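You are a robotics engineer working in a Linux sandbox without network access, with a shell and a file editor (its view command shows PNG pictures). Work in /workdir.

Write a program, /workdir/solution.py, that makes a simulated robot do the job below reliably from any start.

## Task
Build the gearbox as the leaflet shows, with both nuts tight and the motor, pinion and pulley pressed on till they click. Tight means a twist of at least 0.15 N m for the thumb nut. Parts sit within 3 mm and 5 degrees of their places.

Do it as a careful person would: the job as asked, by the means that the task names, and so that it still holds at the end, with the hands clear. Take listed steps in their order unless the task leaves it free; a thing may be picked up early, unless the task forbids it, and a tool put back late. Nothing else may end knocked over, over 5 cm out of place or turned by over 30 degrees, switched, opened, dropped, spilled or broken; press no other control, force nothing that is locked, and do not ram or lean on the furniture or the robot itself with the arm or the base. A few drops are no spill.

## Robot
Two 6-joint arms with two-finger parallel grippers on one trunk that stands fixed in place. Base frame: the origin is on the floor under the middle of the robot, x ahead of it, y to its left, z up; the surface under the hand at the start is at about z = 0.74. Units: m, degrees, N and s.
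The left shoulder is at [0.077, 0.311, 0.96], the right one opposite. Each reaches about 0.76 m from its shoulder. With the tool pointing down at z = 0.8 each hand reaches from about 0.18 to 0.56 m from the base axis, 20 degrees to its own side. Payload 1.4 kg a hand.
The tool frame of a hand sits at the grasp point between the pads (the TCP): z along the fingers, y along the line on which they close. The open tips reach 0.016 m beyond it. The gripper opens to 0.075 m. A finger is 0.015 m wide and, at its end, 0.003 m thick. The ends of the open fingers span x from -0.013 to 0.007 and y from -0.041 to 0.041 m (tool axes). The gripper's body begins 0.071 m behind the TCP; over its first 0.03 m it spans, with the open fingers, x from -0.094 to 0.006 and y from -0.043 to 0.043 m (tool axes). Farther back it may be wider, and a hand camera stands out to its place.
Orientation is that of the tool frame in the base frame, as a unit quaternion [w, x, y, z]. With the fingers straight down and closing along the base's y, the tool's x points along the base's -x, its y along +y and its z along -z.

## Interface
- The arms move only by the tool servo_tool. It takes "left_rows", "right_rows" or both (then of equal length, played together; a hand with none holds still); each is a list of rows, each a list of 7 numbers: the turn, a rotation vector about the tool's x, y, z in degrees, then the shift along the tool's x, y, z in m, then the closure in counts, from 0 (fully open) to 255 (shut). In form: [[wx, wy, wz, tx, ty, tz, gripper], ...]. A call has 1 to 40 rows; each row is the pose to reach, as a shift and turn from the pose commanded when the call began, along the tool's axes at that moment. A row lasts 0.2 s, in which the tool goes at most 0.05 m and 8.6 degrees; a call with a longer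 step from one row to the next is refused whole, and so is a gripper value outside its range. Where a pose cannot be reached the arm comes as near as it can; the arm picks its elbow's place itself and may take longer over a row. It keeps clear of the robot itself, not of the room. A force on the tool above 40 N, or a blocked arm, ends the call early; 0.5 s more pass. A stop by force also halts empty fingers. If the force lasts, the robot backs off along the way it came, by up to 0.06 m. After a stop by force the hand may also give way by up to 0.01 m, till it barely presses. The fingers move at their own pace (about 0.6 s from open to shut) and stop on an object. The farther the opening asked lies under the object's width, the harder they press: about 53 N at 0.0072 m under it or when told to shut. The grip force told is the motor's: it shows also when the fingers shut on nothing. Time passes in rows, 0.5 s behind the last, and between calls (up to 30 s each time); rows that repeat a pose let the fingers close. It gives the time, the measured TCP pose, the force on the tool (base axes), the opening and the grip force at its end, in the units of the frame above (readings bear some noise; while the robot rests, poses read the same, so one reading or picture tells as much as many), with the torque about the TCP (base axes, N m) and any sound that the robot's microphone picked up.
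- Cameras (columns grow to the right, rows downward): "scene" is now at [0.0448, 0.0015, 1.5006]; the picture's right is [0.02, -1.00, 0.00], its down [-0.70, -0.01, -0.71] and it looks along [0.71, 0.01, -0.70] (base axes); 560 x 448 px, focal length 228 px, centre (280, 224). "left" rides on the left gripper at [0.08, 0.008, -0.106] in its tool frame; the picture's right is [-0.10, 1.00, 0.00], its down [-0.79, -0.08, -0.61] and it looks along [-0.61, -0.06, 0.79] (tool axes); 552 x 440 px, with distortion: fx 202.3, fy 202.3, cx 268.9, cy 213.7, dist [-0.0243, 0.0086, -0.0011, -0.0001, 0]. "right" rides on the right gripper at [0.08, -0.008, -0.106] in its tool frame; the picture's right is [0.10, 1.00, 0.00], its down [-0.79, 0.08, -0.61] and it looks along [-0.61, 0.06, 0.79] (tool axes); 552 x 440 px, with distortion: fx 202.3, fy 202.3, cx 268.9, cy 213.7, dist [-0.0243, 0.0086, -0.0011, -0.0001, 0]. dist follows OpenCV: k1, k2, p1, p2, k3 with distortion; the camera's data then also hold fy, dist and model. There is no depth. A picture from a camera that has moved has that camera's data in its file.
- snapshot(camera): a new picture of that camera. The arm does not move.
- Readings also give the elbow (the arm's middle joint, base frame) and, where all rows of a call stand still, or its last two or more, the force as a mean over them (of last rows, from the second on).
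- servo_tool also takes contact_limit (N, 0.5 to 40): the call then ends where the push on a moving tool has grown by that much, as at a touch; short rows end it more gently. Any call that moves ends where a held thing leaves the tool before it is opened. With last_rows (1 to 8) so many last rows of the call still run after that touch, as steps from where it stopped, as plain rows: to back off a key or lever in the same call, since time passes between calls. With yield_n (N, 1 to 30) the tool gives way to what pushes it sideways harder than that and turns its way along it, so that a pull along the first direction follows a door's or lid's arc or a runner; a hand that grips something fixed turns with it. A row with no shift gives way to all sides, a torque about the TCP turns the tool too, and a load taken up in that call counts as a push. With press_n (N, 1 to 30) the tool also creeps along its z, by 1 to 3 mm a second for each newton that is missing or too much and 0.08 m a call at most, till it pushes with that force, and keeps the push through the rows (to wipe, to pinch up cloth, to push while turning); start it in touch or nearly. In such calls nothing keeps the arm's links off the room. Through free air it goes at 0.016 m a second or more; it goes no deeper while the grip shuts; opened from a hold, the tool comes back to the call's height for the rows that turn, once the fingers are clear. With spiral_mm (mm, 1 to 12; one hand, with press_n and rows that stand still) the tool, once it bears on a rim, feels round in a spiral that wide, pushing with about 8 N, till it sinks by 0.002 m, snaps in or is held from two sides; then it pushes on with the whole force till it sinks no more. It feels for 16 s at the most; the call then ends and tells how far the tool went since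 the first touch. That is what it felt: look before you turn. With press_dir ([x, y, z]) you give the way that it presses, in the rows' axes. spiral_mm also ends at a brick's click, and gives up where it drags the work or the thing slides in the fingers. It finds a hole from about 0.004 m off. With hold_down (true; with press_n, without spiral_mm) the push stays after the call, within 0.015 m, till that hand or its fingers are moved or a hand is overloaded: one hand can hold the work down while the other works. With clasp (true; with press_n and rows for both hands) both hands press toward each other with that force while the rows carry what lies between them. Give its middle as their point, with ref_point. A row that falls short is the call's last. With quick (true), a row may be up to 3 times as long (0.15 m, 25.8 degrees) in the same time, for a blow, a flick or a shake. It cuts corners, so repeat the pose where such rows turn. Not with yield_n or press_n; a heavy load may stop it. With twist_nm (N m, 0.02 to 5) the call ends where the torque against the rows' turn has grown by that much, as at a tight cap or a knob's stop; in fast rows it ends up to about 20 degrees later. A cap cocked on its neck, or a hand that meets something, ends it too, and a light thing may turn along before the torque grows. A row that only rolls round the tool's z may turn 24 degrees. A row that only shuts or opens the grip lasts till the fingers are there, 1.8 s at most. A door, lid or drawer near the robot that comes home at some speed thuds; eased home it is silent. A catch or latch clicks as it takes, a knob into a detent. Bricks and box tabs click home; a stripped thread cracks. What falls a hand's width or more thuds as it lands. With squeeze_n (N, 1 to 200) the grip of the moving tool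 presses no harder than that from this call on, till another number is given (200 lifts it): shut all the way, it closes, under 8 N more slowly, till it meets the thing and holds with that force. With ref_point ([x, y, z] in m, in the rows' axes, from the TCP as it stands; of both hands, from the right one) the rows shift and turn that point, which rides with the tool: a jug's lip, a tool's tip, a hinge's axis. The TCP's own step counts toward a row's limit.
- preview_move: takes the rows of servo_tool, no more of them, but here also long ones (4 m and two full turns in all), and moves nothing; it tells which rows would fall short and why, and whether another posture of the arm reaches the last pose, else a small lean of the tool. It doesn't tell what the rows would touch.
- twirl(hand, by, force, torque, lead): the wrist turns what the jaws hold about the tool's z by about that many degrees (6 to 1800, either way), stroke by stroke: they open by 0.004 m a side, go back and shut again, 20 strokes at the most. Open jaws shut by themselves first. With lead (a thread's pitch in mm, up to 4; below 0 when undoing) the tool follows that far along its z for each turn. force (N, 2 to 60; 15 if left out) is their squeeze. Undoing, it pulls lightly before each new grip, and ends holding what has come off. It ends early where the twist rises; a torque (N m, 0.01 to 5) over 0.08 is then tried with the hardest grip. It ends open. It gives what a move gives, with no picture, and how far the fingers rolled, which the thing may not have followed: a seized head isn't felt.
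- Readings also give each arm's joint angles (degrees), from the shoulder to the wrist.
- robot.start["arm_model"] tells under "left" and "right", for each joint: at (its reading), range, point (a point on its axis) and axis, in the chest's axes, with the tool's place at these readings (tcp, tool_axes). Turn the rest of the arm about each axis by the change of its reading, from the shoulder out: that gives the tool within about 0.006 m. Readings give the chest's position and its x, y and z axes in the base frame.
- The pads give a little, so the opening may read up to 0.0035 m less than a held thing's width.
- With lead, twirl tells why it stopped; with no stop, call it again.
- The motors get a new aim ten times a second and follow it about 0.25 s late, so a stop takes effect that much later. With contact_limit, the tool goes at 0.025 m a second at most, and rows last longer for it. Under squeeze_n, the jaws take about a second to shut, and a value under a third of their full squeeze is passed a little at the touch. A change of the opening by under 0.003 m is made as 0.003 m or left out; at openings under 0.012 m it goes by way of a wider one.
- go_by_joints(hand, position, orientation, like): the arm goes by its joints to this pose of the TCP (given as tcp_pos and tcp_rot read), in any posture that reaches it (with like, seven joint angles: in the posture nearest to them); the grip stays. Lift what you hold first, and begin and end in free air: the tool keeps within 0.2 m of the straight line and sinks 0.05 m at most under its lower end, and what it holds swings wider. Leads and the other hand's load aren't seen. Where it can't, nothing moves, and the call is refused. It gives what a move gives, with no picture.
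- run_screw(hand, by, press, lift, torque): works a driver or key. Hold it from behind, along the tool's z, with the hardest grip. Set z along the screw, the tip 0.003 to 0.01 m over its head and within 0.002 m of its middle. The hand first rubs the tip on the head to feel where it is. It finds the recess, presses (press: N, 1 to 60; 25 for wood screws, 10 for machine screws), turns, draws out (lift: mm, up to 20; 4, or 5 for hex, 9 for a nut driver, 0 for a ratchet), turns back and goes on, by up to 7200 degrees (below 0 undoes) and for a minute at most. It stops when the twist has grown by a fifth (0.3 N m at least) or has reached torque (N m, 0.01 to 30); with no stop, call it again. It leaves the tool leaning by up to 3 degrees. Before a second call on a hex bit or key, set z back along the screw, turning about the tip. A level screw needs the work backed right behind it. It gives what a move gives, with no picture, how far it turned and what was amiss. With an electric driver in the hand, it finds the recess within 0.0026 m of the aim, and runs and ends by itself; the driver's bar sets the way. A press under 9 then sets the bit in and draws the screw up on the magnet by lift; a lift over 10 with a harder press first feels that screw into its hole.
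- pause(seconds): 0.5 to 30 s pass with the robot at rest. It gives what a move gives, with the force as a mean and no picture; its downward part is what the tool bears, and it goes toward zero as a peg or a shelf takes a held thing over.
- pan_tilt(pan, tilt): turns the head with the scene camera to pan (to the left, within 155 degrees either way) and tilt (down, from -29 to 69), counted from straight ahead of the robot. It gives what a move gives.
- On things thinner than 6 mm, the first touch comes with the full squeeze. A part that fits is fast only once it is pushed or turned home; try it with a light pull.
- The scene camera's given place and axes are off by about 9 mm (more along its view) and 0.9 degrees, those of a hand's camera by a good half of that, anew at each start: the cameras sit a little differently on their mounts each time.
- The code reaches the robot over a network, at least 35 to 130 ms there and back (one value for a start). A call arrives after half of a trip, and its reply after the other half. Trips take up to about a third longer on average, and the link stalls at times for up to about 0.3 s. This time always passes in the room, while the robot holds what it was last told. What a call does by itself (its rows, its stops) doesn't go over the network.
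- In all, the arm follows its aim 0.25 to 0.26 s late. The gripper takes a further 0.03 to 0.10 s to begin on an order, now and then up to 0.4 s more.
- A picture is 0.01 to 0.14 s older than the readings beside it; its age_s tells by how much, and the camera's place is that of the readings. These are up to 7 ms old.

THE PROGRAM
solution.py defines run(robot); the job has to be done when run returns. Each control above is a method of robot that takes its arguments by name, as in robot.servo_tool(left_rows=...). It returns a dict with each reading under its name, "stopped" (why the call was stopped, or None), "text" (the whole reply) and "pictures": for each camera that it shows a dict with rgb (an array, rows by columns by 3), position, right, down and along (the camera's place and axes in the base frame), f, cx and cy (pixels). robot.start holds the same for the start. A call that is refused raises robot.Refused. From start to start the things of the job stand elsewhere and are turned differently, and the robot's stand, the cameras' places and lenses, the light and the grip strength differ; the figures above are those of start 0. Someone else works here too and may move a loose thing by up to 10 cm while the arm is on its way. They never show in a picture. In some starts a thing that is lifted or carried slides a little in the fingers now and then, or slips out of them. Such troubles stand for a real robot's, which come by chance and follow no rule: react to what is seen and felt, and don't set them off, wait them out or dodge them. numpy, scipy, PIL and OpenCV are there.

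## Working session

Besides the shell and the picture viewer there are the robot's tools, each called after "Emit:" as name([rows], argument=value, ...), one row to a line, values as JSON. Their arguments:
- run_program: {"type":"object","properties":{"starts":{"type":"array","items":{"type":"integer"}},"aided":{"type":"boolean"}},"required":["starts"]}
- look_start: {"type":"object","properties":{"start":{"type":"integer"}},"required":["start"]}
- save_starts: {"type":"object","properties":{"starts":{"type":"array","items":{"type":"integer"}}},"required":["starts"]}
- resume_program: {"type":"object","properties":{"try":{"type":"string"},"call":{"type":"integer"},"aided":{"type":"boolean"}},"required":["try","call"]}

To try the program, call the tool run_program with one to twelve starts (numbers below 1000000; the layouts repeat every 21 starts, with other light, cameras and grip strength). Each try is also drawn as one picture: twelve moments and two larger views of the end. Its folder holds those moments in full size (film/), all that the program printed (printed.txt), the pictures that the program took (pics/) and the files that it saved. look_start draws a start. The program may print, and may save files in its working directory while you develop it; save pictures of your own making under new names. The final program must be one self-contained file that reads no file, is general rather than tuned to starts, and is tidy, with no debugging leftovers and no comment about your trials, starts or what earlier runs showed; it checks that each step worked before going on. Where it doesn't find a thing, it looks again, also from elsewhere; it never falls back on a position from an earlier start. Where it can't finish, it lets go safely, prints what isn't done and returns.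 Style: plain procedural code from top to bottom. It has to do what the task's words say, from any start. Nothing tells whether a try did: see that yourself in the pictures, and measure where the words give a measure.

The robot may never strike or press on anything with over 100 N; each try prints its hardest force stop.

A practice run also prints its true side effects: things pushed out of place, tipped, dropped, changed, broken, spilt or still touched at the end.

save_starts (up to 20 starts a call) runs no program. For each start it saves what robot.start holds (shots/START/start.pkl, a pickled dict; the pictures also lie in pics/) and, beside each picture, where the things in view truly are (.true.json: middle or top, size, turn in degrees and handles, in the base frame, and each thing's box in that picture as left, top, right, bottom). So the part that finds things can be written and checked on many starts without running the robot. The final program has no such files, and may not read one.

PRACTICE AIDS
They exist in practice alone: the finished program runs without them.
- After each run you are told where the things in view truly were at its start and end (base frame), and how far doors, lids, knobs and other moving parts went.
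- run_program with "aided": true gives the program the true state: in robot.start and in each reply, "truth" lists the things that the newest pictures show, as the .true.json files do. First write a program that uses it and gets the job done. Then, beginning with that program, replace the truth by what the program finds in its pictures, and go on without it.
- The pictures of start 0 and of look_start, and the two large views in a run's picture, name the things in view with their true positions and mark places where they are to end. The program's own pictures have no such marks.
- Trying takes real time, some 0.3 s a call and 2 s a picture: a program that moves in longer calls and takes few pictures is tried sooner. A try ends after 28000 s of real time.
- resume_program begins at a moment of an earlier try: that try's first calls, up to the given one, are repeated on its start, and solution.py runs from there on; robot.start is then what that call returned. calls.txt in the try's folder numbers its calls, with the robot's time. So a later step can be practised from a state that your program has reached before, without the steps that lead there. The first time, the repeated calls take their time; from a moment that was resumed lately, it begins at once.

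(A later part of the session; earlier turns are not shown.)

```bash
cd /workdir; ls; ls src dev; wc -l src/*; cat dev/build.sh
```

```text
__pycache__
dev
pics
runs
shots
solution.py
src
start0
dev:
ba.pkl
ba.py
build.sh
common.py
e1.py
e2.py
e3.py
e4.py
ed.py
hooks.py
kin.py
lib0.py
lib1.py
m2.py
mock.py
model0.py
mont.py
off.py
rec.py
ref.py
replay.py
s1.py
s2.py
s3.py
s4.py
s5.py
s6.py
s7.py
src_012
surveys.pkl
t1.py
t2.py
t3.py
t4.py
t5.py
t6.py
t7.py
tints.pkl
u1.py
u2.py
u3.py
u4.py
u5.py
u6.py
u7.py
u8.py
v1.py
v2.py
v3.py
v4.py
v5.py
v6.pkl
v6.py
vis.py
w1.py
w2.py
w3.py
w4.py
w5.py
w6.py
w7.py
x1.py
x2.py
x3.py
x4.py
x5.py
x6.py
x7.py
y1.py
y2.py
y3.py
y4.py
y5.py
y6.py
y7.py
z1.py
z2.py
z3.py

src:
a_shapes.py
b_state.py
c_vision.py
d_motion.py
e_search.py
f_plan.py
g_skills.py
h_parts.py
i_run.py
  240 src/a_shapes.py
  229 src/b_state.py
  308 src/c_vision.py
  165 src/d_motion.py
  174 src/e_search.py
  244 src/f_plan.py
  193 src/g_skills.py
  262 src/h_parts.py
  118 src/i_run.py
 1933 total
#!/bin/sh
# build.sh [experiment]
cd /workdir
if [ -n "$1" ]; then cat src/[a-z]_*.py dev/hooks.py dev/common.py dev/$1.py > solution.py; else cat src/[a-z]_*.py > solution.py; fi
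python3 -m py_compile solution.py && wc -l solution.py
```

```bash
cd /workdir; cat src/a_shapes.py src/b_state.py
```

```text
"""Builds the gearbox of the leaflet.

Lengths are in millimetres. The bench frame sits on the middle of the green board, x away
from the robot, y to its left, z up. One Kalman filter holds the poses of the board, the
plate, the parts and the cameras, and the errors of the joints; every picture corrects it by
fitting the edges of the known shapes.
"""
from contextlib import suppress

import cv2
import numpy as np
from scipy.spatial import ConvexHull
from scipy.spatial.transform import Rotation

HANDS = ("left", "right")
SIDE = {"left": 1, "right": -1}
OTHER = {"left": "right", "right": "left"}
ARM_FRAMES = [*HANDS, *((hand, side) for hand in HANDS for side in (-1, 1))]
UP = np.array([0.0, 0.0, 1.0])


# ---------------------------------------------------------------- poses and shapes

def turn(vector):
    return cv2.Rodrigues(np.asarray(vector, float))[0]


def turn_vector(rotation):
    return Rotation.from_matrix(rotation[:3, :3]).as_rotvec()


def pose(place=(0, 0, 0), rotation=np.eye(3)):
    matrix = np.eye(4)
    matrix[:3, :3], matrix[:3, 3] = rotation, place
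    return matrix


def yawed(degrees):
    return pose(rotation=turn(UP * np.radians(degrees)))


def heading_of(place):
    return np.degrees(np.arctan2(-place[0, 1], place[1, 1]))


def tipping_of(place):
    return np.degrees(np.arccos(np.clip(place[2, 2], -1, 1)))


def inverse(matrix):
    return pose(-matrix[:3, 3] @ matrix[:3, :3], matrix[:3, :3].T)


def difference(place, other):
    return np.r_[place[:3, 3] - other[:3, 3], turn_vector(place @ inverse(other))]


def carried(matrix, points):
    return np.asarray(points, float) @ matrix[:3, :3].T + matrix[:3, 3]


def cross_matrix(vector):
    x, y, z = vector
    return np.array([[0, -z, y], [z, 0, -x], [-y, x, 0]])


def unit(vectors):
    return vectors / (np.linalg.norm(vectors, axis=-1, keepdims=True) + 1e-12)


def solid(corners, stuff, edges="tbs", rough=1.0):
    """A convex solid; edges names those that pictures show well: top, bottom, sides."""
    corners = np.array(corners, float)
    hull = ConvexHull(corners)
    planes, face = np.unique(hull.equations.round(5), axis=0, return_inverse=True)
    low, high = corners.min(0), corners.max(0)
    lines, ribs = [], []
    for i, (triangle, neighbours) in enumerate(zip(hull.simplices, hull.neighbors)):
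        for k, j in enumerate(neighbours):
            a, b = triangle[k - 1], triangle[k - 2]
            heights = corners[[a, b], 2]
            kind = "t" if heights.min() == high[2] else "b" if heights.max() == low[2] else "s"
            if face[i] < face[j]:
                ribs.append(corners[[a, b]])
                if kind in edges:
                    lines.append((a, b, face[i], face[j], "tbs".index(kind)))
    middle = (low + high) / 2
    radius = np.linalg.norm(corners - middle, axis=1).max()
    step = max(1.5, radius / 12)
    ribs = np.vstack([np.linspace(a, b, int(np.linalg.norm(b - a) / step) + 2) for a, b in ribs])
    ribs = ribs[np.unique((ribs / step).round(), axis=0, return_index=True)[1]]
    return dict(corners=corners, ribs=ribs, planes=planes, lines=np.array(lines, int).reshape(-1, 5),
                stuff=stuff, rough=rough, middle=middle, half=(high - low) / 2, radius=radius)


def prism(outline, low, high, *looks):
    return solid([(x, y, z) for x, y in outline for z in (low, high)], *looks)


def box(x, y, half_x, half_y, *rest):
    return prism([(x + i * half_x, y + j * half_y) for i in (-1, 1) for j in (-1, 1)], *rest)


def circle(radius, count=24):
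    angles = (np.arange(count) + 0.5) * 2 * np.pi / count
    return radius * np.c_[np.cos(angles), np.sin(angles)]


def rod(y, radius, *rest):
    return prism(circle(radius * 1.006) + (0, y), *rest)


def double_gear(radius, stuff):
    return [rod(0, radius, 9, 14, stuff, "tbs", 1.6), rod(0, 6.6, 0, 9, stuff, "bs", 1.6)]


def finger(side):
    """Tip and root of a finger in tool axes, with the pad at y = 0."""
    tip = [(6.7, 0, 16), (6.7, 2.85, 16), (-4.3, 0, 16), (-4.3, 2.6, 16)]
    waist = [(6.9, 0, -6), (6.9, 6.6, -6), (-24.5, 0, -6), (-24.5, 6.6, -6)]
    root = [(7, 0, -66), (7, 22, -47), (7, 22, -66), (-51, 0, -35), (-51, 9, -35),
            (-94, 0, -51), (-94, 10, -51), (-94, 0, -66), (-94, 10, -66)]
    return [solid(np.multiply(tip + waist, (1, side, 1)), "finger", "ts"),
            solid(np.multiply(waist + root, (1, side, 1)), "hand", "")]


def palm(side):
    camera = pose((80, 8 * side, -106), turn((0, -0.66, 0)))
    return [box(-44, 0, 50, 52, -101, -62, "hand", ""),
            prism(circle(34, 12) + (-43, 0), -215, -101, "hand", ""),
            solid(carried(camera, box(0, 0, 15, 15, -28, 0, "")["corners"]), "lens", ""),
            box(35, 4 * side, 45, 10, -128, -106, "lens", "")]


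def board():
    solids = [box(0, 0, 145, 300, -25, 0, "board", "t"),
              prism(circle(4.1) + (-35, 165), 0, 8, "wood", ""),
              box(-132, 231, 7.5, 57, 0, 0.2, "label", "")]
    for i in (-1, 1):
        solids.append(box(100, 2.5 + i * 60, 14.75, 3, 0, 10, "wood"))
        for j in (-1, 1):
            solids.append(box(-5 + i * 39.5, 2.5 + j * 104.5, 3.4, 10.9, 0, 6, "wood"))
            solids.append(box(-5 + i * 28.6, 2.5 + j * 111.9, 7.5, 3.4, 0, 6, "wood"))
    return solids


PILLAR, POCKET, AXLE_1, AXLE_2, AXLE_3, AXLE_4 = 92.5, 62.5, 38.5, 12.5, -15.5, -45.5


def plate():
    return [box(0, 0, 34.7, 107.1, 0, 8, "metal", "t"),
            box(0, POCKET, 10.4, 12.9, 8, 21, "black"),
            box(27.3, POCKET, 3.1, 7.9, 8, 16, "terminal"),
            rod(PILLAR, 3, 8, 64, "steel", "s"), rod(-PILLAR, 3, 8, 64, "steel", "s"),
            rod(AXLE_1, 2, 8, 42, "steel", "s"), rod(AXLE_2, 2, 8, 34, "steel", "s"),
            rod(AXLE_3, 2, 11, 26, "steel", "s"), rod(AXLE_4, 2, 12, 33, "steel", "s"),
            rod(AXLE_3, 5.9, 8, 11, "brass"), rod(AXLE_4, 5.9, 8, 12, "brass")]


def part_shapes():
    """Each part stands upright on its own origin."""
    can = np.clip(circle(10, 32), (-10, -7.5), (10, 7.5))
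    sleeve = [rod(0, 7, 0, 40, "black")]
    nut = [rod(0, 11.8, 4, 14, "black"), rod(0, 7.5, 0, 4, "black", "bs")]
    holes = [rod(y, radius, 4.9, 5.05, "hole", "t") for y, radius in ((PILLAR, 3.6), (-PILLAR, 3.6), (AXLE_4, 6))]
    return {
        "motor": [prism(can, 0, 23.5, "mirror", "bs"), prism(can, 23.5, 24, "chrome", "t"),
                  rod(0, 1, 24, 34, "steel", "s")],
        "pinion": [rod(0, 6.6, 0, 10, "orange", "tbs", 1.6)],
        "long spacer": [rod(0, 6, 0, 19, "brass")],
        "short spacer": [rod(0, 6, 0, 11, "grey")],
        "red gear": [rod(0, 24.5, 0, 5, "red", "tbs", 1.6), rod(0, 5.4, 5, 41, "red", "ts"),
                     rod(0, 3, 41, 50, "red", "ts")],
        "blue gear": double_gear(22.5, "blue"),
        "yellow gear": double_gear(20.3, "yellow"),
        "white gear": double_gear(18.3, "white"),
        "first sleeve": sleeve,
        "second sleeve": sleeve,
        "bridge": [box(0, 0, 11, 104.4, 0, 5, "metal", "t"), *holes],
        "first nut": nut,
        "second nut": nut,
        "pulley": [rod(0, 17.8, 9, 12, "teal", "t"), rod(0, 15, 3, 9, "teal", ""),
                   rod(0, 17.8, 0, 3, "teal", "b")],
    }


SHAPES = part_shapes()

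# width: between the pads; low: the fingertips' height on the part; y, seat: its place on the
# plate; entry: the height at which it meets its pin; pressed: whether it has to click home.
PARTS = {
    "motor": dict(width=15, low=16, y=POCKET, seat=8, entry=21, pressed=True),
    "pinion": dict(width=12.5, low=2.5, y=POCKET, seat=35, entry=42, pressed=True),
    "long spacer": dict(width=12, low=9, y=AXLE_1, seat=8, entry=44),
    "short spacer": dict(width=12, low=3, y=AXLE_2, seat=8, entry=36),
    "red gear": dict(width=11, low=25, y=AXLE_4, seat=12, entry=35),
    "blue gear": dict(width=45, low=6.5, y=AXLE_3, seat=11, entry=28),
    "yellow gear": dict(width=41, low=6.5, y=AXLE_2, seat=19, entry=36),
    "white gear": dict(width=37, low=6.5, y=AXLE_1, seat=27, entry=44),
    "first sleeve": dict(width=14, low=24, y=PILLAR, seat=8, entry=64),
    "second sleeve": dict(width=14, low=24, y=-PILLAR, seat=8, entry=64),
    "bridge": dict(width=22, low=-3, y=0, seat=48, entry=64),
    "first nut": dict(width=24, low=5, y=PILLAR, seat=53, entry=64),
    "second nut": dict(width=24, low=5, y=-PILLAR, seat=53, entry=64),
    "pulley": dict(width=36, low=2, y=AXLE_4, seat=54, entry=62, pressed=True),
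}
NUTS = ("first nut", "second nut")
PITCH = 1.0

# The degrees by which each part may lie tipped over, and the parts whose two ends are alike.
RESTS = dict.fromkeys(PARTS, (0, 90))
RESTS.update({"red gear": (0, 115.5), "blue gear": (0, 30, 90, 180), "yellow gear": (0, 33, 90, 180),
              "white gear": (0, 38, 90, 180), "bridge": (0,),
              "first nut": (0, 90, 180), "second nut": (0, 90, 180)})
EITHER_WAY = ("pinion", "long spacer", "short spacer", "first sleeve", "second sleeve", "pulley")


def corners_of(name):
    return np.vstack([shape["corners"] for shape in SHAPES[name]])


def height_of(name):
    return corners_of(name)[:, 2].max()


def middle_of(name, place):
    return carried(place, (0, 0, height_of(name) / 2))


def steady_angle(name):
    """The tipping from which a part is sure to fall back on its foot."""
    corners, shapes = corners_of(name), SHAPES[name]
    centre = np.average([s["middle"][2] for s in shapes], weights=[s["half"].prod() for s in shapes])
    return 0.6 * np.degrees(np.arctan2(corners[corners[:, 2] == 0, 1].max(), centre))


def resting(name, rotation):
    """A part's pose when it is turned so, with its middle over the origin and touching the ground."""
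    x, y, _ = middle_of(name, pose(rotation=rotation))
    return pose((-x, -y, -(corners_of(name) @ rotation[2]).min()), rotation)


# ---------------------------------------------------------------- arms

JOINTS = [0, 1, 3, 4, 5, 6]
arms = {}


def set_up_arm(hand, start):
    model = start["arm_model"][hand]
    u, _, vt = np.linalg.svd(np.array(model["tool_axes"]).T)
    chest = np.array(start["chest position"])
    arms[hand] = dict(axes=unit(np.array(model["axis"], float)[JOINTS]),
                      points=(np.array(model["point"])[JOINTS] + chest) * 1000,
                      zero=np.radians(model["at"])[JOINTS],
                      limits=np.radians(model["range"])[JOINTS],
                      tool=pose((model["tcp"] + chest) * 1000, u @ vt))


def forward(hand, angles):
    """The tool's pose in the base frame, and each joint's twist (shift at the origin, turn)."""
    arm, link, axes, points = arms[hand], np.eye(4), [], []
    for axis, point, angle in zip(arm["axes"], arm["points"], angles - arm["zero"]):
        axes.append(link[:3, :3] @ axis)
        points.append(link[:3, :3] @ point + link[:3, 3])
        rotation = turn(axis * angle)
        link = link @ pose(point - rotation @ point, rotation)
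    return link @ arm["tool"], np.vstack([np.cross(points, axes).T, np.transpose(axes)])


def backward(hand, goal, angles):
    """Joint angles near the given ones for a tool pose in the base frame, and the miss."""
    for _ in range(25):
        tool, twists = forward(hand, angles)
        twists[:3] -= cross_matrix(tool[:3, 3]) @ twists[3:]
        twists[3:] *= 300
        miss = difference(goal, tool) * np.repeat([1, 300], 3)
        if np.abs(miss).max() < 0.005:
            break
        step = np.linalg.solve(twists.T @ twists + np.eye(6), twists.T @ miss)
        angles = angles + step / max(1, np.abs(step).max() / 0.4)
    return angles, np.linalg.norm(miss)


# ---------------------------------------------------------------- the filter

frames = {}
belief = dict(covariance=np.zeros((0, 0)))
SAG = np.radians(0.15)


def spread(shift, degrees):
    return np.r_[np.broadcast_to(shift, 3), np.radians(np.broadcast_to(degrees, 3))]


def new_slot(sigmas):
    old = belief["covariance"]
    belief["covariance"] = np.diag(np.r_[np.zeros(len(old)), np.square(sigmas)])
    belief["covariance"][:len(old), :len(old)] = old
    return slice(len(old), len(old) + len(sigmas))


def set_frame(name, parent, local, sigmas, solids=None):
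    """Adds a frame, or starts its estimate afresh."""
    frame = frames.setdefault(name, dict(solids=[]))
    if "slot" not in frame:
        frame["slot"] = new_slot(sigmas)
    frame.update(parent=parent, local=local, solids=frame["solids"] if solids is None else solids)
    belief["covariance"][frame["slot"]] = 0
    belief["covariance"][:, frame["slot"]] = 0
    doubt(name, sigmas)


def doubt(name, sigmas):
    slot = frames[name]["slot"]
    belief["covariance"][slot, slot] += np.diag(np.square(sigmas))


def set_up_hand(hand, start):
    set_up_arm(hand, start)
    slot = new_slot([np.radians(2)] * 6 + [SAG] * 6)
    frames[hand] = dict(parent="base", slot=slot, errors=np.zeros(12), solids=palm(SIDE[hand]))
    for side in (-1, 1):
        frames[hand, side] = dict(parent=hand, solids=finger(side))
    read_arm(hand, start)
    mount = inverse(read_pose(hand, start)) @ camera_pose(start["pictures"][hand])
    set_up_camera(hand, hand, mount, 1)


def set_up_camera(camera, parent, mount, looseness):
    """A camera's place is least certain along its view."""
    set_frame(camera + " camera", parent, mount, looseness * spread(2.7, 0.4))
    slot, depth = frames[camera + " camera"]["slot"], np.r_[7 * looseness * mount[:3, 2], 0, 0, 0]
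    belief["covariance"][slot, slot] += np.outer(depth, depth)


def read_pose(hand, reply):
    rotation = Rotation.from_quat(np.roll(reply[hand + "_tcp_rot"], -1)).as_matrix()
    return pose(np.array(reply[hand + "_tcp_pos"]) * 1000, rotation)


def camera_pose(picture):
    u, _, vt = np.linalg.svd(np.array([picture[k] for k in ("right", "down", "along")]).T)
    return pose(np.array(picture["position"]) * 1000, u @ vt)


def read_arm(hand, reply):
    """Takes in a reading. The part of the joint errors that hangs on the posture fades."""
    arm, frame = arms[hand], frames[hand]
    rough = np.radians(reply[hand + "_joint angles"])[JOINTS]
    angles = backward(hand, read_pose(hand, reply), rough)[0]
    kept = np.exp(-np.linalg.norm(angles - arm.get("angles", angles)) / 0.6)
    slot = slice(frame["slot"].start + 6, frame["slot"].stop)
    covariance = belief["covariance"]
    covariance[slot] *= kept
    covariance[:, slot] *= kept
    covariance[slot, slot] += np.eye(6) * SAG ** 2 * (1 - kept ** 2)
    frame["errors"] = frame["errors"] * np.repeat([1, kept], 6)
    arm.update(angles=angles, gap=reply[hand + "_finger_gap"] * 1000)
    for side in (-1, 1):
        frames[hand, side]["local"] = pose((0, side * arm["gap"] / 2, 0))


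def joint_errors(hand):
    return frames[hand]["errors"].reshape(2, 6).sum(0)


def located(name):
    """A frame's pose on the bench, and how it twists with the filter's state."""
    if name is None:
        return np.eye(4), np.zeros((6, len(belief["covariance"])))
    frame = frames[name]
    parent, twists = located(frame["parent"])
    if name in HANDS:
        local, own = forward(name, arms[name]["angles"] + joint_errors(name))
        twists[:, frame["slot"]] = np.tile(own_twists(parent, parent) @ own, 2)
    else:
        local = frame["local"]
        if "slot" in frame:
            twists[:, frame["slot"]] = own_twists(parent, parent @ local)
    return parent @ local, twists


def own_twists(parent, child):
    twists = np.kron(np.eye(2), parent[:3, :3])
    twists[:3, 3:] = cross_matrix(child[:3, 3]) @ parent[:3, :3]
    return twists


def where(name, seen_from=None):
    return inverse(located(seen_from)[0]) @ located(name)[0]


def nudge(change):
    for name, frame in frames.items():
        if name in HANDS:
            frame["errors"] = frame["errors"] + change[frame["slot"]]
        elif "slot" in frame:
            step, local = change[frame["slot"]], frame["local"]
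            frame["local"] = pose(local[:3, 3] + step[:3], turn(step[3:]) @ local[:3, :3])


def relative(name, other):
    """A frame's pose in another, and how that pose changes with the filter's state."""
    (child, child_twists), (parent, parent_twists) = located(name), located(other)
    slopes = np.linalg.solve(own_twists(parent, child), child_twists - parent_twists)
    return inverse(parent) @ child, slopes


def attach(name, parent):
    local, slopes = relative(name, parent)
    change = np.eye(len(belief["covariance"]))
    change[frames[name]["slot"]] = slopes
    belief["covariance"] = change @ belief["covariance"] @ change.T
    frames[name].update(parent=parent, local=local)


def constrain(name, other, goal, sigmas):
    """Tells the filter that a frame lies at that pose in another, where the sigmas are finite."""
    local, slopes = relative(name, other)
    miss = difference(goal, local)
    told = np.isfinite(sigmas)
    slopes, covariance = slopes[told], belief["covariance"]
    expected = slopes @ covariance @ slopes.T + np.diag(np.square(sigmas[told]))
    gain = np.linalg.solve(expected, slopes @ covariance).T
    belief["covariance"] = covariance - gain @ expected @ gain.T
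    nudge(gain @ miss[told])


def remembered():
    return {name: dict(frame) for name, frame in frames.items()}, belief["covariance"].copy()


def recall(memory):
    frames.clear()
    frames.update({name: dict(frame) for name, frame in memory[0].items()})
    belief["covariance"] = memory[1].copy()


def load_of(hand):
    return [name for name in PARTS if frames[name]["parent"] == hand]


def lose(name):
    frames[name].update(parent=None, solids=[])


def known(name):
    return bool(frames[name]["solids"])


def seat_of(name):
    return where("plate") @ pose((0, PARTS[name]["y"], PARTS[name]["seat"]))


def offset_of(name):
    """How far a part's foot is from its seat."""
    return where(name)[:3, 3] - seat_of(name)[:3, 3]


def tipped_over(name):
    return tipping_of(where(name)) > 20


def standing(name):
    """A part's place, with its turn only if that matters."""
    place = where(name)
    turned = name in ("bridge", "motor") and not tipped_over(name)
    return pose(place[:3, 3]) @ yawed(heading_of(place) if turned else 0)
```

```bash
cd /workdir; cat src/c_vision.py
```

```text
# ---------------------------------------------------------------- pictures

# log(red / green), log(blue / green) and log(brightness / the board's) of each stuff: on
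# upright faces, which mirror the green board, on top faces, and the spread of both.
COLOURS = {
    "room": ((0.08, -0.17, 0.2), (0.08, -0.17, 0.2), (0.08, 0.13, 0.5)),
    "finger": ((0.02, -0.17, -1.05), (0.02, -0.17, -1.05), (0.08, 0.12, 0.35)),
    "board": ((0.3, -0.41, -0.6), (-0.34, -0.44, 0.0), (0.11, 0.13, 0.25)),
    "label": ((0.02, -0.16, 0.25), (0.02, -0.16, 0.25), (0.08, 0.13, 0.6)),
    "wood": ((0.15, -0.45, -0.3), (0.15, -0.35, 0.3), (0.09, 0.15, 0.4)),
    "metal": ((-0.1, -0.2, -0.1), (0.02, -0.04, 0.33), (0.07, 0.08, 0.22)),
    "steel": ((-0.05, -0.17, -0.1), (0.0, -0.05, 0.3), (0.1, 0.14, 0.5)),
    "mirror": ((-0.28, -0.45, -0.4), (0.0, -0.03, 0.5), (0.17, 0.18, 0.3)),
    "chrome": ((-0.1, -0.2, -0.1), (0.02, -0.04, 0.1), (0.08, 0.09, 0.6)),
    "hole": ((-0.1, -0.2, -0.4), (-0.1, -0.2, -0.4), (0.25, 0.25, 0.6)),
    "terminal": ((-0.4, -0.25, -0.7), (-0.4, -0.25, -0.7), (0.3, 0.15, 0.6)),
    "black": ((-0.15, -0.25, -1.35), (0.02, -0.04, -0.5), (0.12, 0.12, 0.33)),
    "grey": ((-0.12, -0.16, -0.45), (-0.03, -0.05, 0.2), (0.07, 0.08, 0.22)),
    "white": ((0.0, -0.1, 0.05), (0.0, -0.02, 0.6), (0.05, 0.07, 0.25)),
    "brass": ((-0.03, -1.15, -0.6), (0.18, -0.9, -0.15), (0.13, 0.33, 0.28)),
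    "yellow": ((0.2, -1.2, -0.4), (0.11, -1.2, 0.3), (0.08, 0.24, 0.3)),
    "orange": ((0.62, -0.8, -0.8), (0.5, -0.66, 0.1), (0.16, 0.16, 0.3)),
    "red": ((1.15, -0.23, -0.7), (1.02, -0.1, -0.28), (0.27, 0.11, 0.3)),
    "blue": ((-0.43, 0.43, -0.55), (-0.43, 0.47, -0.05), (0.14, 0.13, 0.3)),
    "teal": ((-0.72, -0.41, -0.84), (-0.8, -0.37, -0.25), (0.17, 0.09, 0.35)),
}


def tints(light):
    """The measures of COLOURS, from linear light."""
    levels = 255 * np.maximum(light, 0) ** 0.45 + 12
    red, green, blue = np.moveaxis(np.log(levels), -1, 0)
    return np.stack([red - green, blue - green, np.log(levels.mean(-1))], -1)


def likeness(tint, stuff, top):
    mean, sigma = COLOURS[stuff][top], COLOURS[stuff][2]
    return 1 / (1 + (np.square((tint - mean) / sigma).sum(-1) / 8) ** 2)


def make_view(camera, picture):
    light = cv2.GaussianBlur((picture["rgb"] / 255).astype(np.float32) ** 2.2, (0, 0), 0.6)
    tint = tints(light)
    green = (tint[..., 0] < -0.13) & (tint[..., 1] < -0.2) & (tint[..., 0] - tint[..., 1] > -0.15)
    tint[..., 2] -= np.median(tint[green, 2]) if green.any() else 0
    return dict(frame=camera + " camera", light=light, tint=tint, green=green,
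                focal=np.array([picture["f"], picture.get("fy", picture["f"])]),
                centre=np.array([picture["cx"], picture["cy"]]),
                lens=np.array(picture.get("dist", np.zeros(5)), float))


def distorted(view, flat):
    k1, k2, p1, p2, k3 = view["lens"]
    x, y = flat[..., 0], flat[..., 1]
    r2 = np.minimum(x * x + y * y, 4)
    k = 1 + r2 * (k1 + r2 * (k2 + r2 * k3))
    return np.stack([x * k + 2 * p1 * x * y + p2 * (r2 + 2 * x * x),
                     y * k + 2 * p2 * x * y + p1 * (r2 + 2 * y * y)], -1)


def project(view, eye, points):
    seen = (points - eye[:3, 3]) @ eye[:3, :3]
    flat = seen[..., :2] / np.maximum(seen[..., 2:], 1)
    return distorted(view, flat) * view["focal"] + view["centre"]


def rays(view, eye, pixels):
    flat = goal = (pixels - view["centre"]) / view["focal"]
    for _ in range(4):
        flat = flat + goal - distorted(view, flat)
    return unit(np.c_[flat, np.ones(len(flat))] @ eye[:3, :3].T)


def in_picture(view, pixels, margin=6):
    size = np.array(view["green"].shape[::-1])
    return ((pixels > margin) & (pixels < size - 1 - margin)).all(-1)


def scenery(left_out=()):
    """All solids, each with its frame's name and pose."""
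    return [(name, place, shape) for name, frame in frames.items()
            if frame["solids"] and name not in left_out
            for place in [where(name)] for shape in frame["solids"]]


def obstacles(*left_out):
    """The solids on the bench, the board first, without the hands and what they hold."""
    held = [name for name, frame in frames.items() if frame["parent"] in HANDS]
    return scenery((*HANDS, *held, *left_out))


def cast(origin, directions, solids, swell=0.0):
    """Distance, solid number and face normal of each ray's first hit."""
    depth, hit = np.full(len(directions), np.inf), np.full(len(directions), -1)
    normal = np.zeros_like(directions)
    for number, (_, place, shape) in enumerate(solids):
        offset = carried(place, shape["middle"]) - origin
        outside = offset @ offset - (shape["radius"] + 4) ** 2
        near = np.flatnonzero(directions @ offset > (np.sqrt(outside) if outside > 0 else -np.inf))
        if not len(near) or (shape["stuff"] == "lens" and outside < 0):
            continue
        normals = shape["planes"][:, :3] @ place[:3, :3].T
        margin = 2.5 if shape["stuff"] == "hand" else swell
        height = normals @ (origin - place[:3, 3]) + shape["planes"][:, 3] - margin
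        slope = directions[near] @ normals.T + 1e-12
        entries = np.where(slope < 0, -height / slope, -np.inf)
        entry = entries.max(1)
        leave = np.where(slope > 0, -height / slope, np.inf).min(1)
        first = (0 < entry) & (entry < np.minimum(leave, depth[near]))
        depth[near[first]], hit[near[first]] = entry[first], number
        normal[near[first]] = normals[entries[first].argmax(1)]
    return depth, hit, normal


def subset(table, kept):
    return {key: column[kept] for key, column in table.items()}


def outline_points(shape, eye, focal):
    """Points, directions and stretch numbers along the edges that a solid shows to the eye."""
    planes, lines = shape["planes"], shape["lines"]
    front = planes[:, :3] @ eye + planes[:, 3] > 0
    sharp = (planes[lines[:, 2], :3] * planes[lines[:, 3], :3]).sum(1) < 0.6
    one, two = front[lines[:, 2]], front[lines[:, 3]]
    lines = lines[(one != two) | (one & sharp & (shape["stuff"] != "finger"))]
    starts = shape["corners"][lines[:, 0]]
    spans = shape["corners"][lines[:, 1]] - starts
    step = min(np.linalg.norm(eye - shape["middle"]), 300) / focal * (2 + shape["radius"] / 100)
    ends = np.cumsum(np.r_[0, np.linalg.norm(spans, axis=1)])
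    marks = np.arange(step / 2, ends[-1], step)
    line = np.searchsorted(ends, marks) - 1
    share = (marks - ends[line]) / (ends[line + 1] - ends[line])
    x, y, _ = ((starts + spans / 2 - shape["middle"]) / shape["half"]).T
    stretch = 4 * lines[:, 4] + 2 * (x + 0.9 * y > 0) + (y > 0.9 * x)
    return starts[line] + share[:, None] * spans[line], unit(spans)[line], stretch[line]


def expected_edges(view, solids):
    """The edge points that should show in the picture, with what lies on either side."""
    eye, pieces = where(view["frame"]), []
    for number, (_, place, shape) in enumerate(solids):
        local, along, stretch = outline_points(shape, carried(inverse(place), eye[:3, 3]),
                                               view["focal"][0])
        pieces.append((local, carried(place, local), along @ place[:3, :3].T,
                       np.full(len(local), number), 12 * number + stretch))
    edges = dict(zip(("local", "point", "along", "solid", "stretch"),
                     map(np.concatenate, zip(*pieces))))
    edges["pixel"] = project(view, eye, edges["point"])
    sight = edges["point"] - eye[:3, 3]
    edges = subset(edges, in_picture(view, edges["pixel"]) & (sight @ eye[:3, 2] > 20))
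    sight = edges["point"] - eye[:3, 3]
    depth = cast(eye[:3, 3], unit(sight), solids, -0.2)[0]
    edges = subset(edges, depth > np.linalg.norm(sight, axis=1) - 0.4)
    along = unit(project(view, eye, edges["point"] + 0.1 * edges["along"]) - edges["pixel"])
    edges["across"] = along[:, ::-1] * (1, -1)
    beside = [edges["pixel"] + s * edges["across"] for s in (-0.7, 0.7, -2.2, 2.2)]
    _, hit, normal = cast(eye[:3, 3], rays(view, eye, np.vstack(beside)), solids)
    stuff = np.array([shape["stuff"] for _, _, shape in solids] + ["room"])[hit].reshape(4, -1)
    normal = normal.reshape(4, -1, 3)
    edges["stuff"], edges["top"] = stuff[:2].T, normal[:2, :, 2].T > 0.7
    edges["clean"] = (stuff[:2] == stuff[2:]).all(0)
    edges["frame"] = np.array([list(frames).index(name) for name, _, _ in solids])[edges["solid"]]
    rough = np.array([shape["rough"] for _, _, shape in solids])[edges["solid"]]
    edges["rough"] = np.hypot(rough, 60 / np.linalg.norm(edges["point"] - eye[:3, 3], axis=1))
    dark = np.isin(stuff[:2], ("black", "finger")).all(0)
    marked = (stuff[0] != stuff[1]) | ((normal[0] * normal[1]).sum(1) < 0.6)
    return subset(edges, marked & ~dark & ~np.isin(stuff, ("hand", "lens")).any(0))


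def sampled(image, pixels):
    pixels = pixels.astype(np.float32)
    return cv2.remap(image, pixels[..., 0], pixels[..., 1], cv2.INTER_CUBIC,
                     borderMode=cv2.BORDER_REPLICATE)


def find_edges(view, edges, reach):
    """For each expected point, the offsets of the three likeliest edges across it."""
    widest = int(reach.max() + 3)
    offsets = np.arange(-widest, widest + 0.1, 0.5)
    across = edges["across"]
    line = edges["pixel"][:, None] + offsets[:, None] * across[:, None]
    aside = 0.8 * across[:, None, ::-1] * (1, -1)
    profile = (sampled(view["light"], line + aside) + sampled(view["light"], line - aside)) / 2
    slope = np.linalg.norm(profile[:, 2:] - profile[:, :-2], axis=2)
    before, peak, after = slope[:, 2:-4], slope[:, 3:-3], slope[:, 4:-2]
    offsets = offsets[4:-4]
    score = peak * 115 / (np.abs(profile[:, 4:-4]).mean(2) + 0.01) ** 0.55
    score *= (peak > before) & (peak >= after) & (np.abs(offsets) <= reach[:, None])
    colours = np.array([[COLOURS[stuff] for stuff in pair] for pair in edges["stuff"]])
    means = np.where(edges["top"][..., None], colours[:, :, 1], colours[:, :, 0])
    sigma = np.linalg.norm(np.hypot(colours[:, :, 2], np.ptp(colours[:, :, :2], axis=2) / 2), axis=1)
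    contrast = (means[:, 1] - means[:, 0]) / sigma
    strength = np.square(contrast).sum(1, keepdims=True)
    tint = tints(profile)
    shown = ((tint[:, 8:] - tint[:, :-8]) * (contrast / sigma)[:, None]).sum(2) / (strength + 1e-6)
    score *= np.where(strength > 4, np.clip((shown - 0.08) / 0.3, 0, 1), 1)
    best = np.argsort(-score, axis=1)[:, :3]
    found = offsets + 0.25 * (before - after) / np.minimum(before - 2 * peak + after, -1e-9)
    found, score = np.take_along_axis(found, best, 1), np.take_along_axis(score, best, 1)
    return np.where((score > 0.3 * score[:, :1]) & (score > 4), found, 1e3)


def edge_slopes(view, edges):
    """Where the edge points now fall, across their edges, and how that hangs on the state."""
    eye, eye_twists = located(view["frame"])
    moved = np.zeros(len(edges["frame"]))
    slopes = np.zeros((len(moved), len(belief["covariance"])))
    for number in np.unique(edges["frame"]):
        own = edges["frame"] == number
        place, twists = located(list(frames)[number])
        points, across = carried(place, edges["local"][own]), edges["across"][own]
        moved[own] = ((project(view, eye, points) - edges["pixel"][own]) * across).sum(1)
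        seen = (points - eye[:3, 3]) @ eye[:3, :3]
        pull = across * view["focal"] / seen[:, 2:]
        pull = np.c_[pull, -(pull * seen[:, :2]).sum(1) / seen[:, 2]] @ eye[:3, :3].T
        slopes[own] = np.c_[pull, np.cross(points, pull)] @ (twists - eye_twists)
    return moved, slopes


def fit(view, first_step=None, earlier=False):
    """Corrects the filter by a picture, and notes its edge points with their misses in pixels."""
    prior = posterior = belief["covariance"]
    change = np.zeros(len(prior)) if first_step is None else first_step
    nudge(change)
    for widest in (8, 5, 3, 1.7, 1, 0.5):
        edges = expected_edges(view, scenery(ARM_FRAMES) + view["hands"] if earlier else scenery())
        if not len(edges["frame"]):
            miss = np.zeros(0)
            break
        slopes = edge_slopes(view, edges)[1]
        sigma = np.sqrt(((slopes @ prior) * slopes).sum(1) + 0.25)
        if sigma.max() < 0.7 * widest:
            continue
        sigma = np.minimum(sigma, widest)
        found = find_edges(view, edges, 2.5 * sigma + 1.7)
        scale = sigma * edges["rough"]
        trust = np.where(edges["clean"], 1, 0.25) * weights_of(edges) / scale ** 2
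        trust[(sigma > 2.5) & ~np.isin(edges["stuff"], ("board", "finger")).any(1)] *= 0.2
        for slack in (2, 1.5, 1, 1, 1):
            moved, slopes = edge_slopes(view, edges)
            misses = moved[:, None] - found
            miss = misses[np.arange(len(misses)), np.abs(misses).argmin(1)]
            weight = trust / (1 + (miss / (scale * slack)) ** 2) ** 2
            information = slopes.T @ (slopes * weight[:, None])
            posterior = np.linalg.solve(np.eye(len(prior)) + prior @ information, prior)
            step = posterior @ (information @ change - slopes.T @ (weight * miss)) - change
            nudge(step)
            change = change + step
    belief["covariance"] = (posterior + posterior.T) / 2
    view.update(eye=where(view["frame"]), edges=dict(edges, miss=miss / edges["rough"]))


def weights_of(edges):
    """Points along one stretch of an edge share their errors, and so count for less."""
    _, stretch, count = np.unique(edges["stretch"], return_inverse=True, return_counts=True)
    return 1 / (1 + count[stretch] / 10)


def edges_of(view, *names):
    numbers = [list(frames).index(name) for name in names]
    return subset(view["edges"], np.isin(view["edges"]["frame"], numbers))


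def agreement(views, *names):
    """The share of some frames' edge points that the pictures bear out, and their number."""
    tables = [edges_of(view, *names) for view in views]
    borne = sum(weights_of(edges) @ (np.abs(edges["miss"]) < 0.7) for edges in tables)
    total = sum(weights_of(edges).sum() for edges in tables)
    return borne / max(total, 1e-6), sum(len(edges["miss"]) for edges in tables)


def likeliest_step(views, name, sigmas):
    """Of many changes of a part's pose, the one under which most of its edges show."""
    draws = np.random.default_rng(0).normal(size=(4000, 6)) * np.linspace(0, 1.3, 4000)[:, None]
    slot, shown, weights = frames[name]["slot"], [], []
    for view in views:
        edges = edges_of(view, name)
        if len(edges["miss"]):
            moved, slopes = edge_slopes(view, edges)
            moved = moved + (draws * sigmas) @ slopes[:, slot].T
            found = find_edges(view, edges, np.minimum(2.5 * moved.std(0) + 3, 40))
            misses = np.abs(moved[..., None] - found).min(2)
            shown.append(1 / (1 + (misses / 1.5 / edges["rough"]) ** 2))
            weights.append(weights_of(edges))
    support = np.average(np.hstack(shown), 1, np.hstack(weights))
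    step = np.zeros(len(belief["covariance"]))
    step[slot] = sigmas * draws[np.argmax(support - 0.01 * np.square(draws) @ (sigmas > 0))]
    return step


def coarse_step(view):
    """The change of state that lays the board over the green of the picture."""
    eye, twists = located(view["frame"])
    green = np.where(view["green"][::4, ::4], 1, -1).astype(np.float32)
    pixels = np.argwhere(np.ones_like(green))[:, ::-1] * 4.0
    solids = scenery()
    hit = cast(eye[:3, 3], rays(view, eye, pixels), solids)[1]
    worth = {"board": 1, "hand": 0, "finger": 0, "lens": 0}
    expected = np.array([worth.get(shape["stuff"], -1) for _, _, shape in solids] + [-1])[hit]
    match = cv2.matchTemplate(green, expected.reshape(green.shape)[10:-10, 10:-10].astype(np.float32),
                              cv2.TM_CCORR)
    shift = (np.array(cv2.minMaxLoc(match)[3]) - 10) * 4.0
    spot = pixels[expected > 0].mean(0)
    seen, wanted = rays(view, eye, np.array([spot + shift, spot]))
    gain = belief["covariance"] @ twists.T
    return gain[:, 3:] @ np.linalg.solve(twists[3:] @ gain[:, 3:], np.cross(seen, wanted))
```

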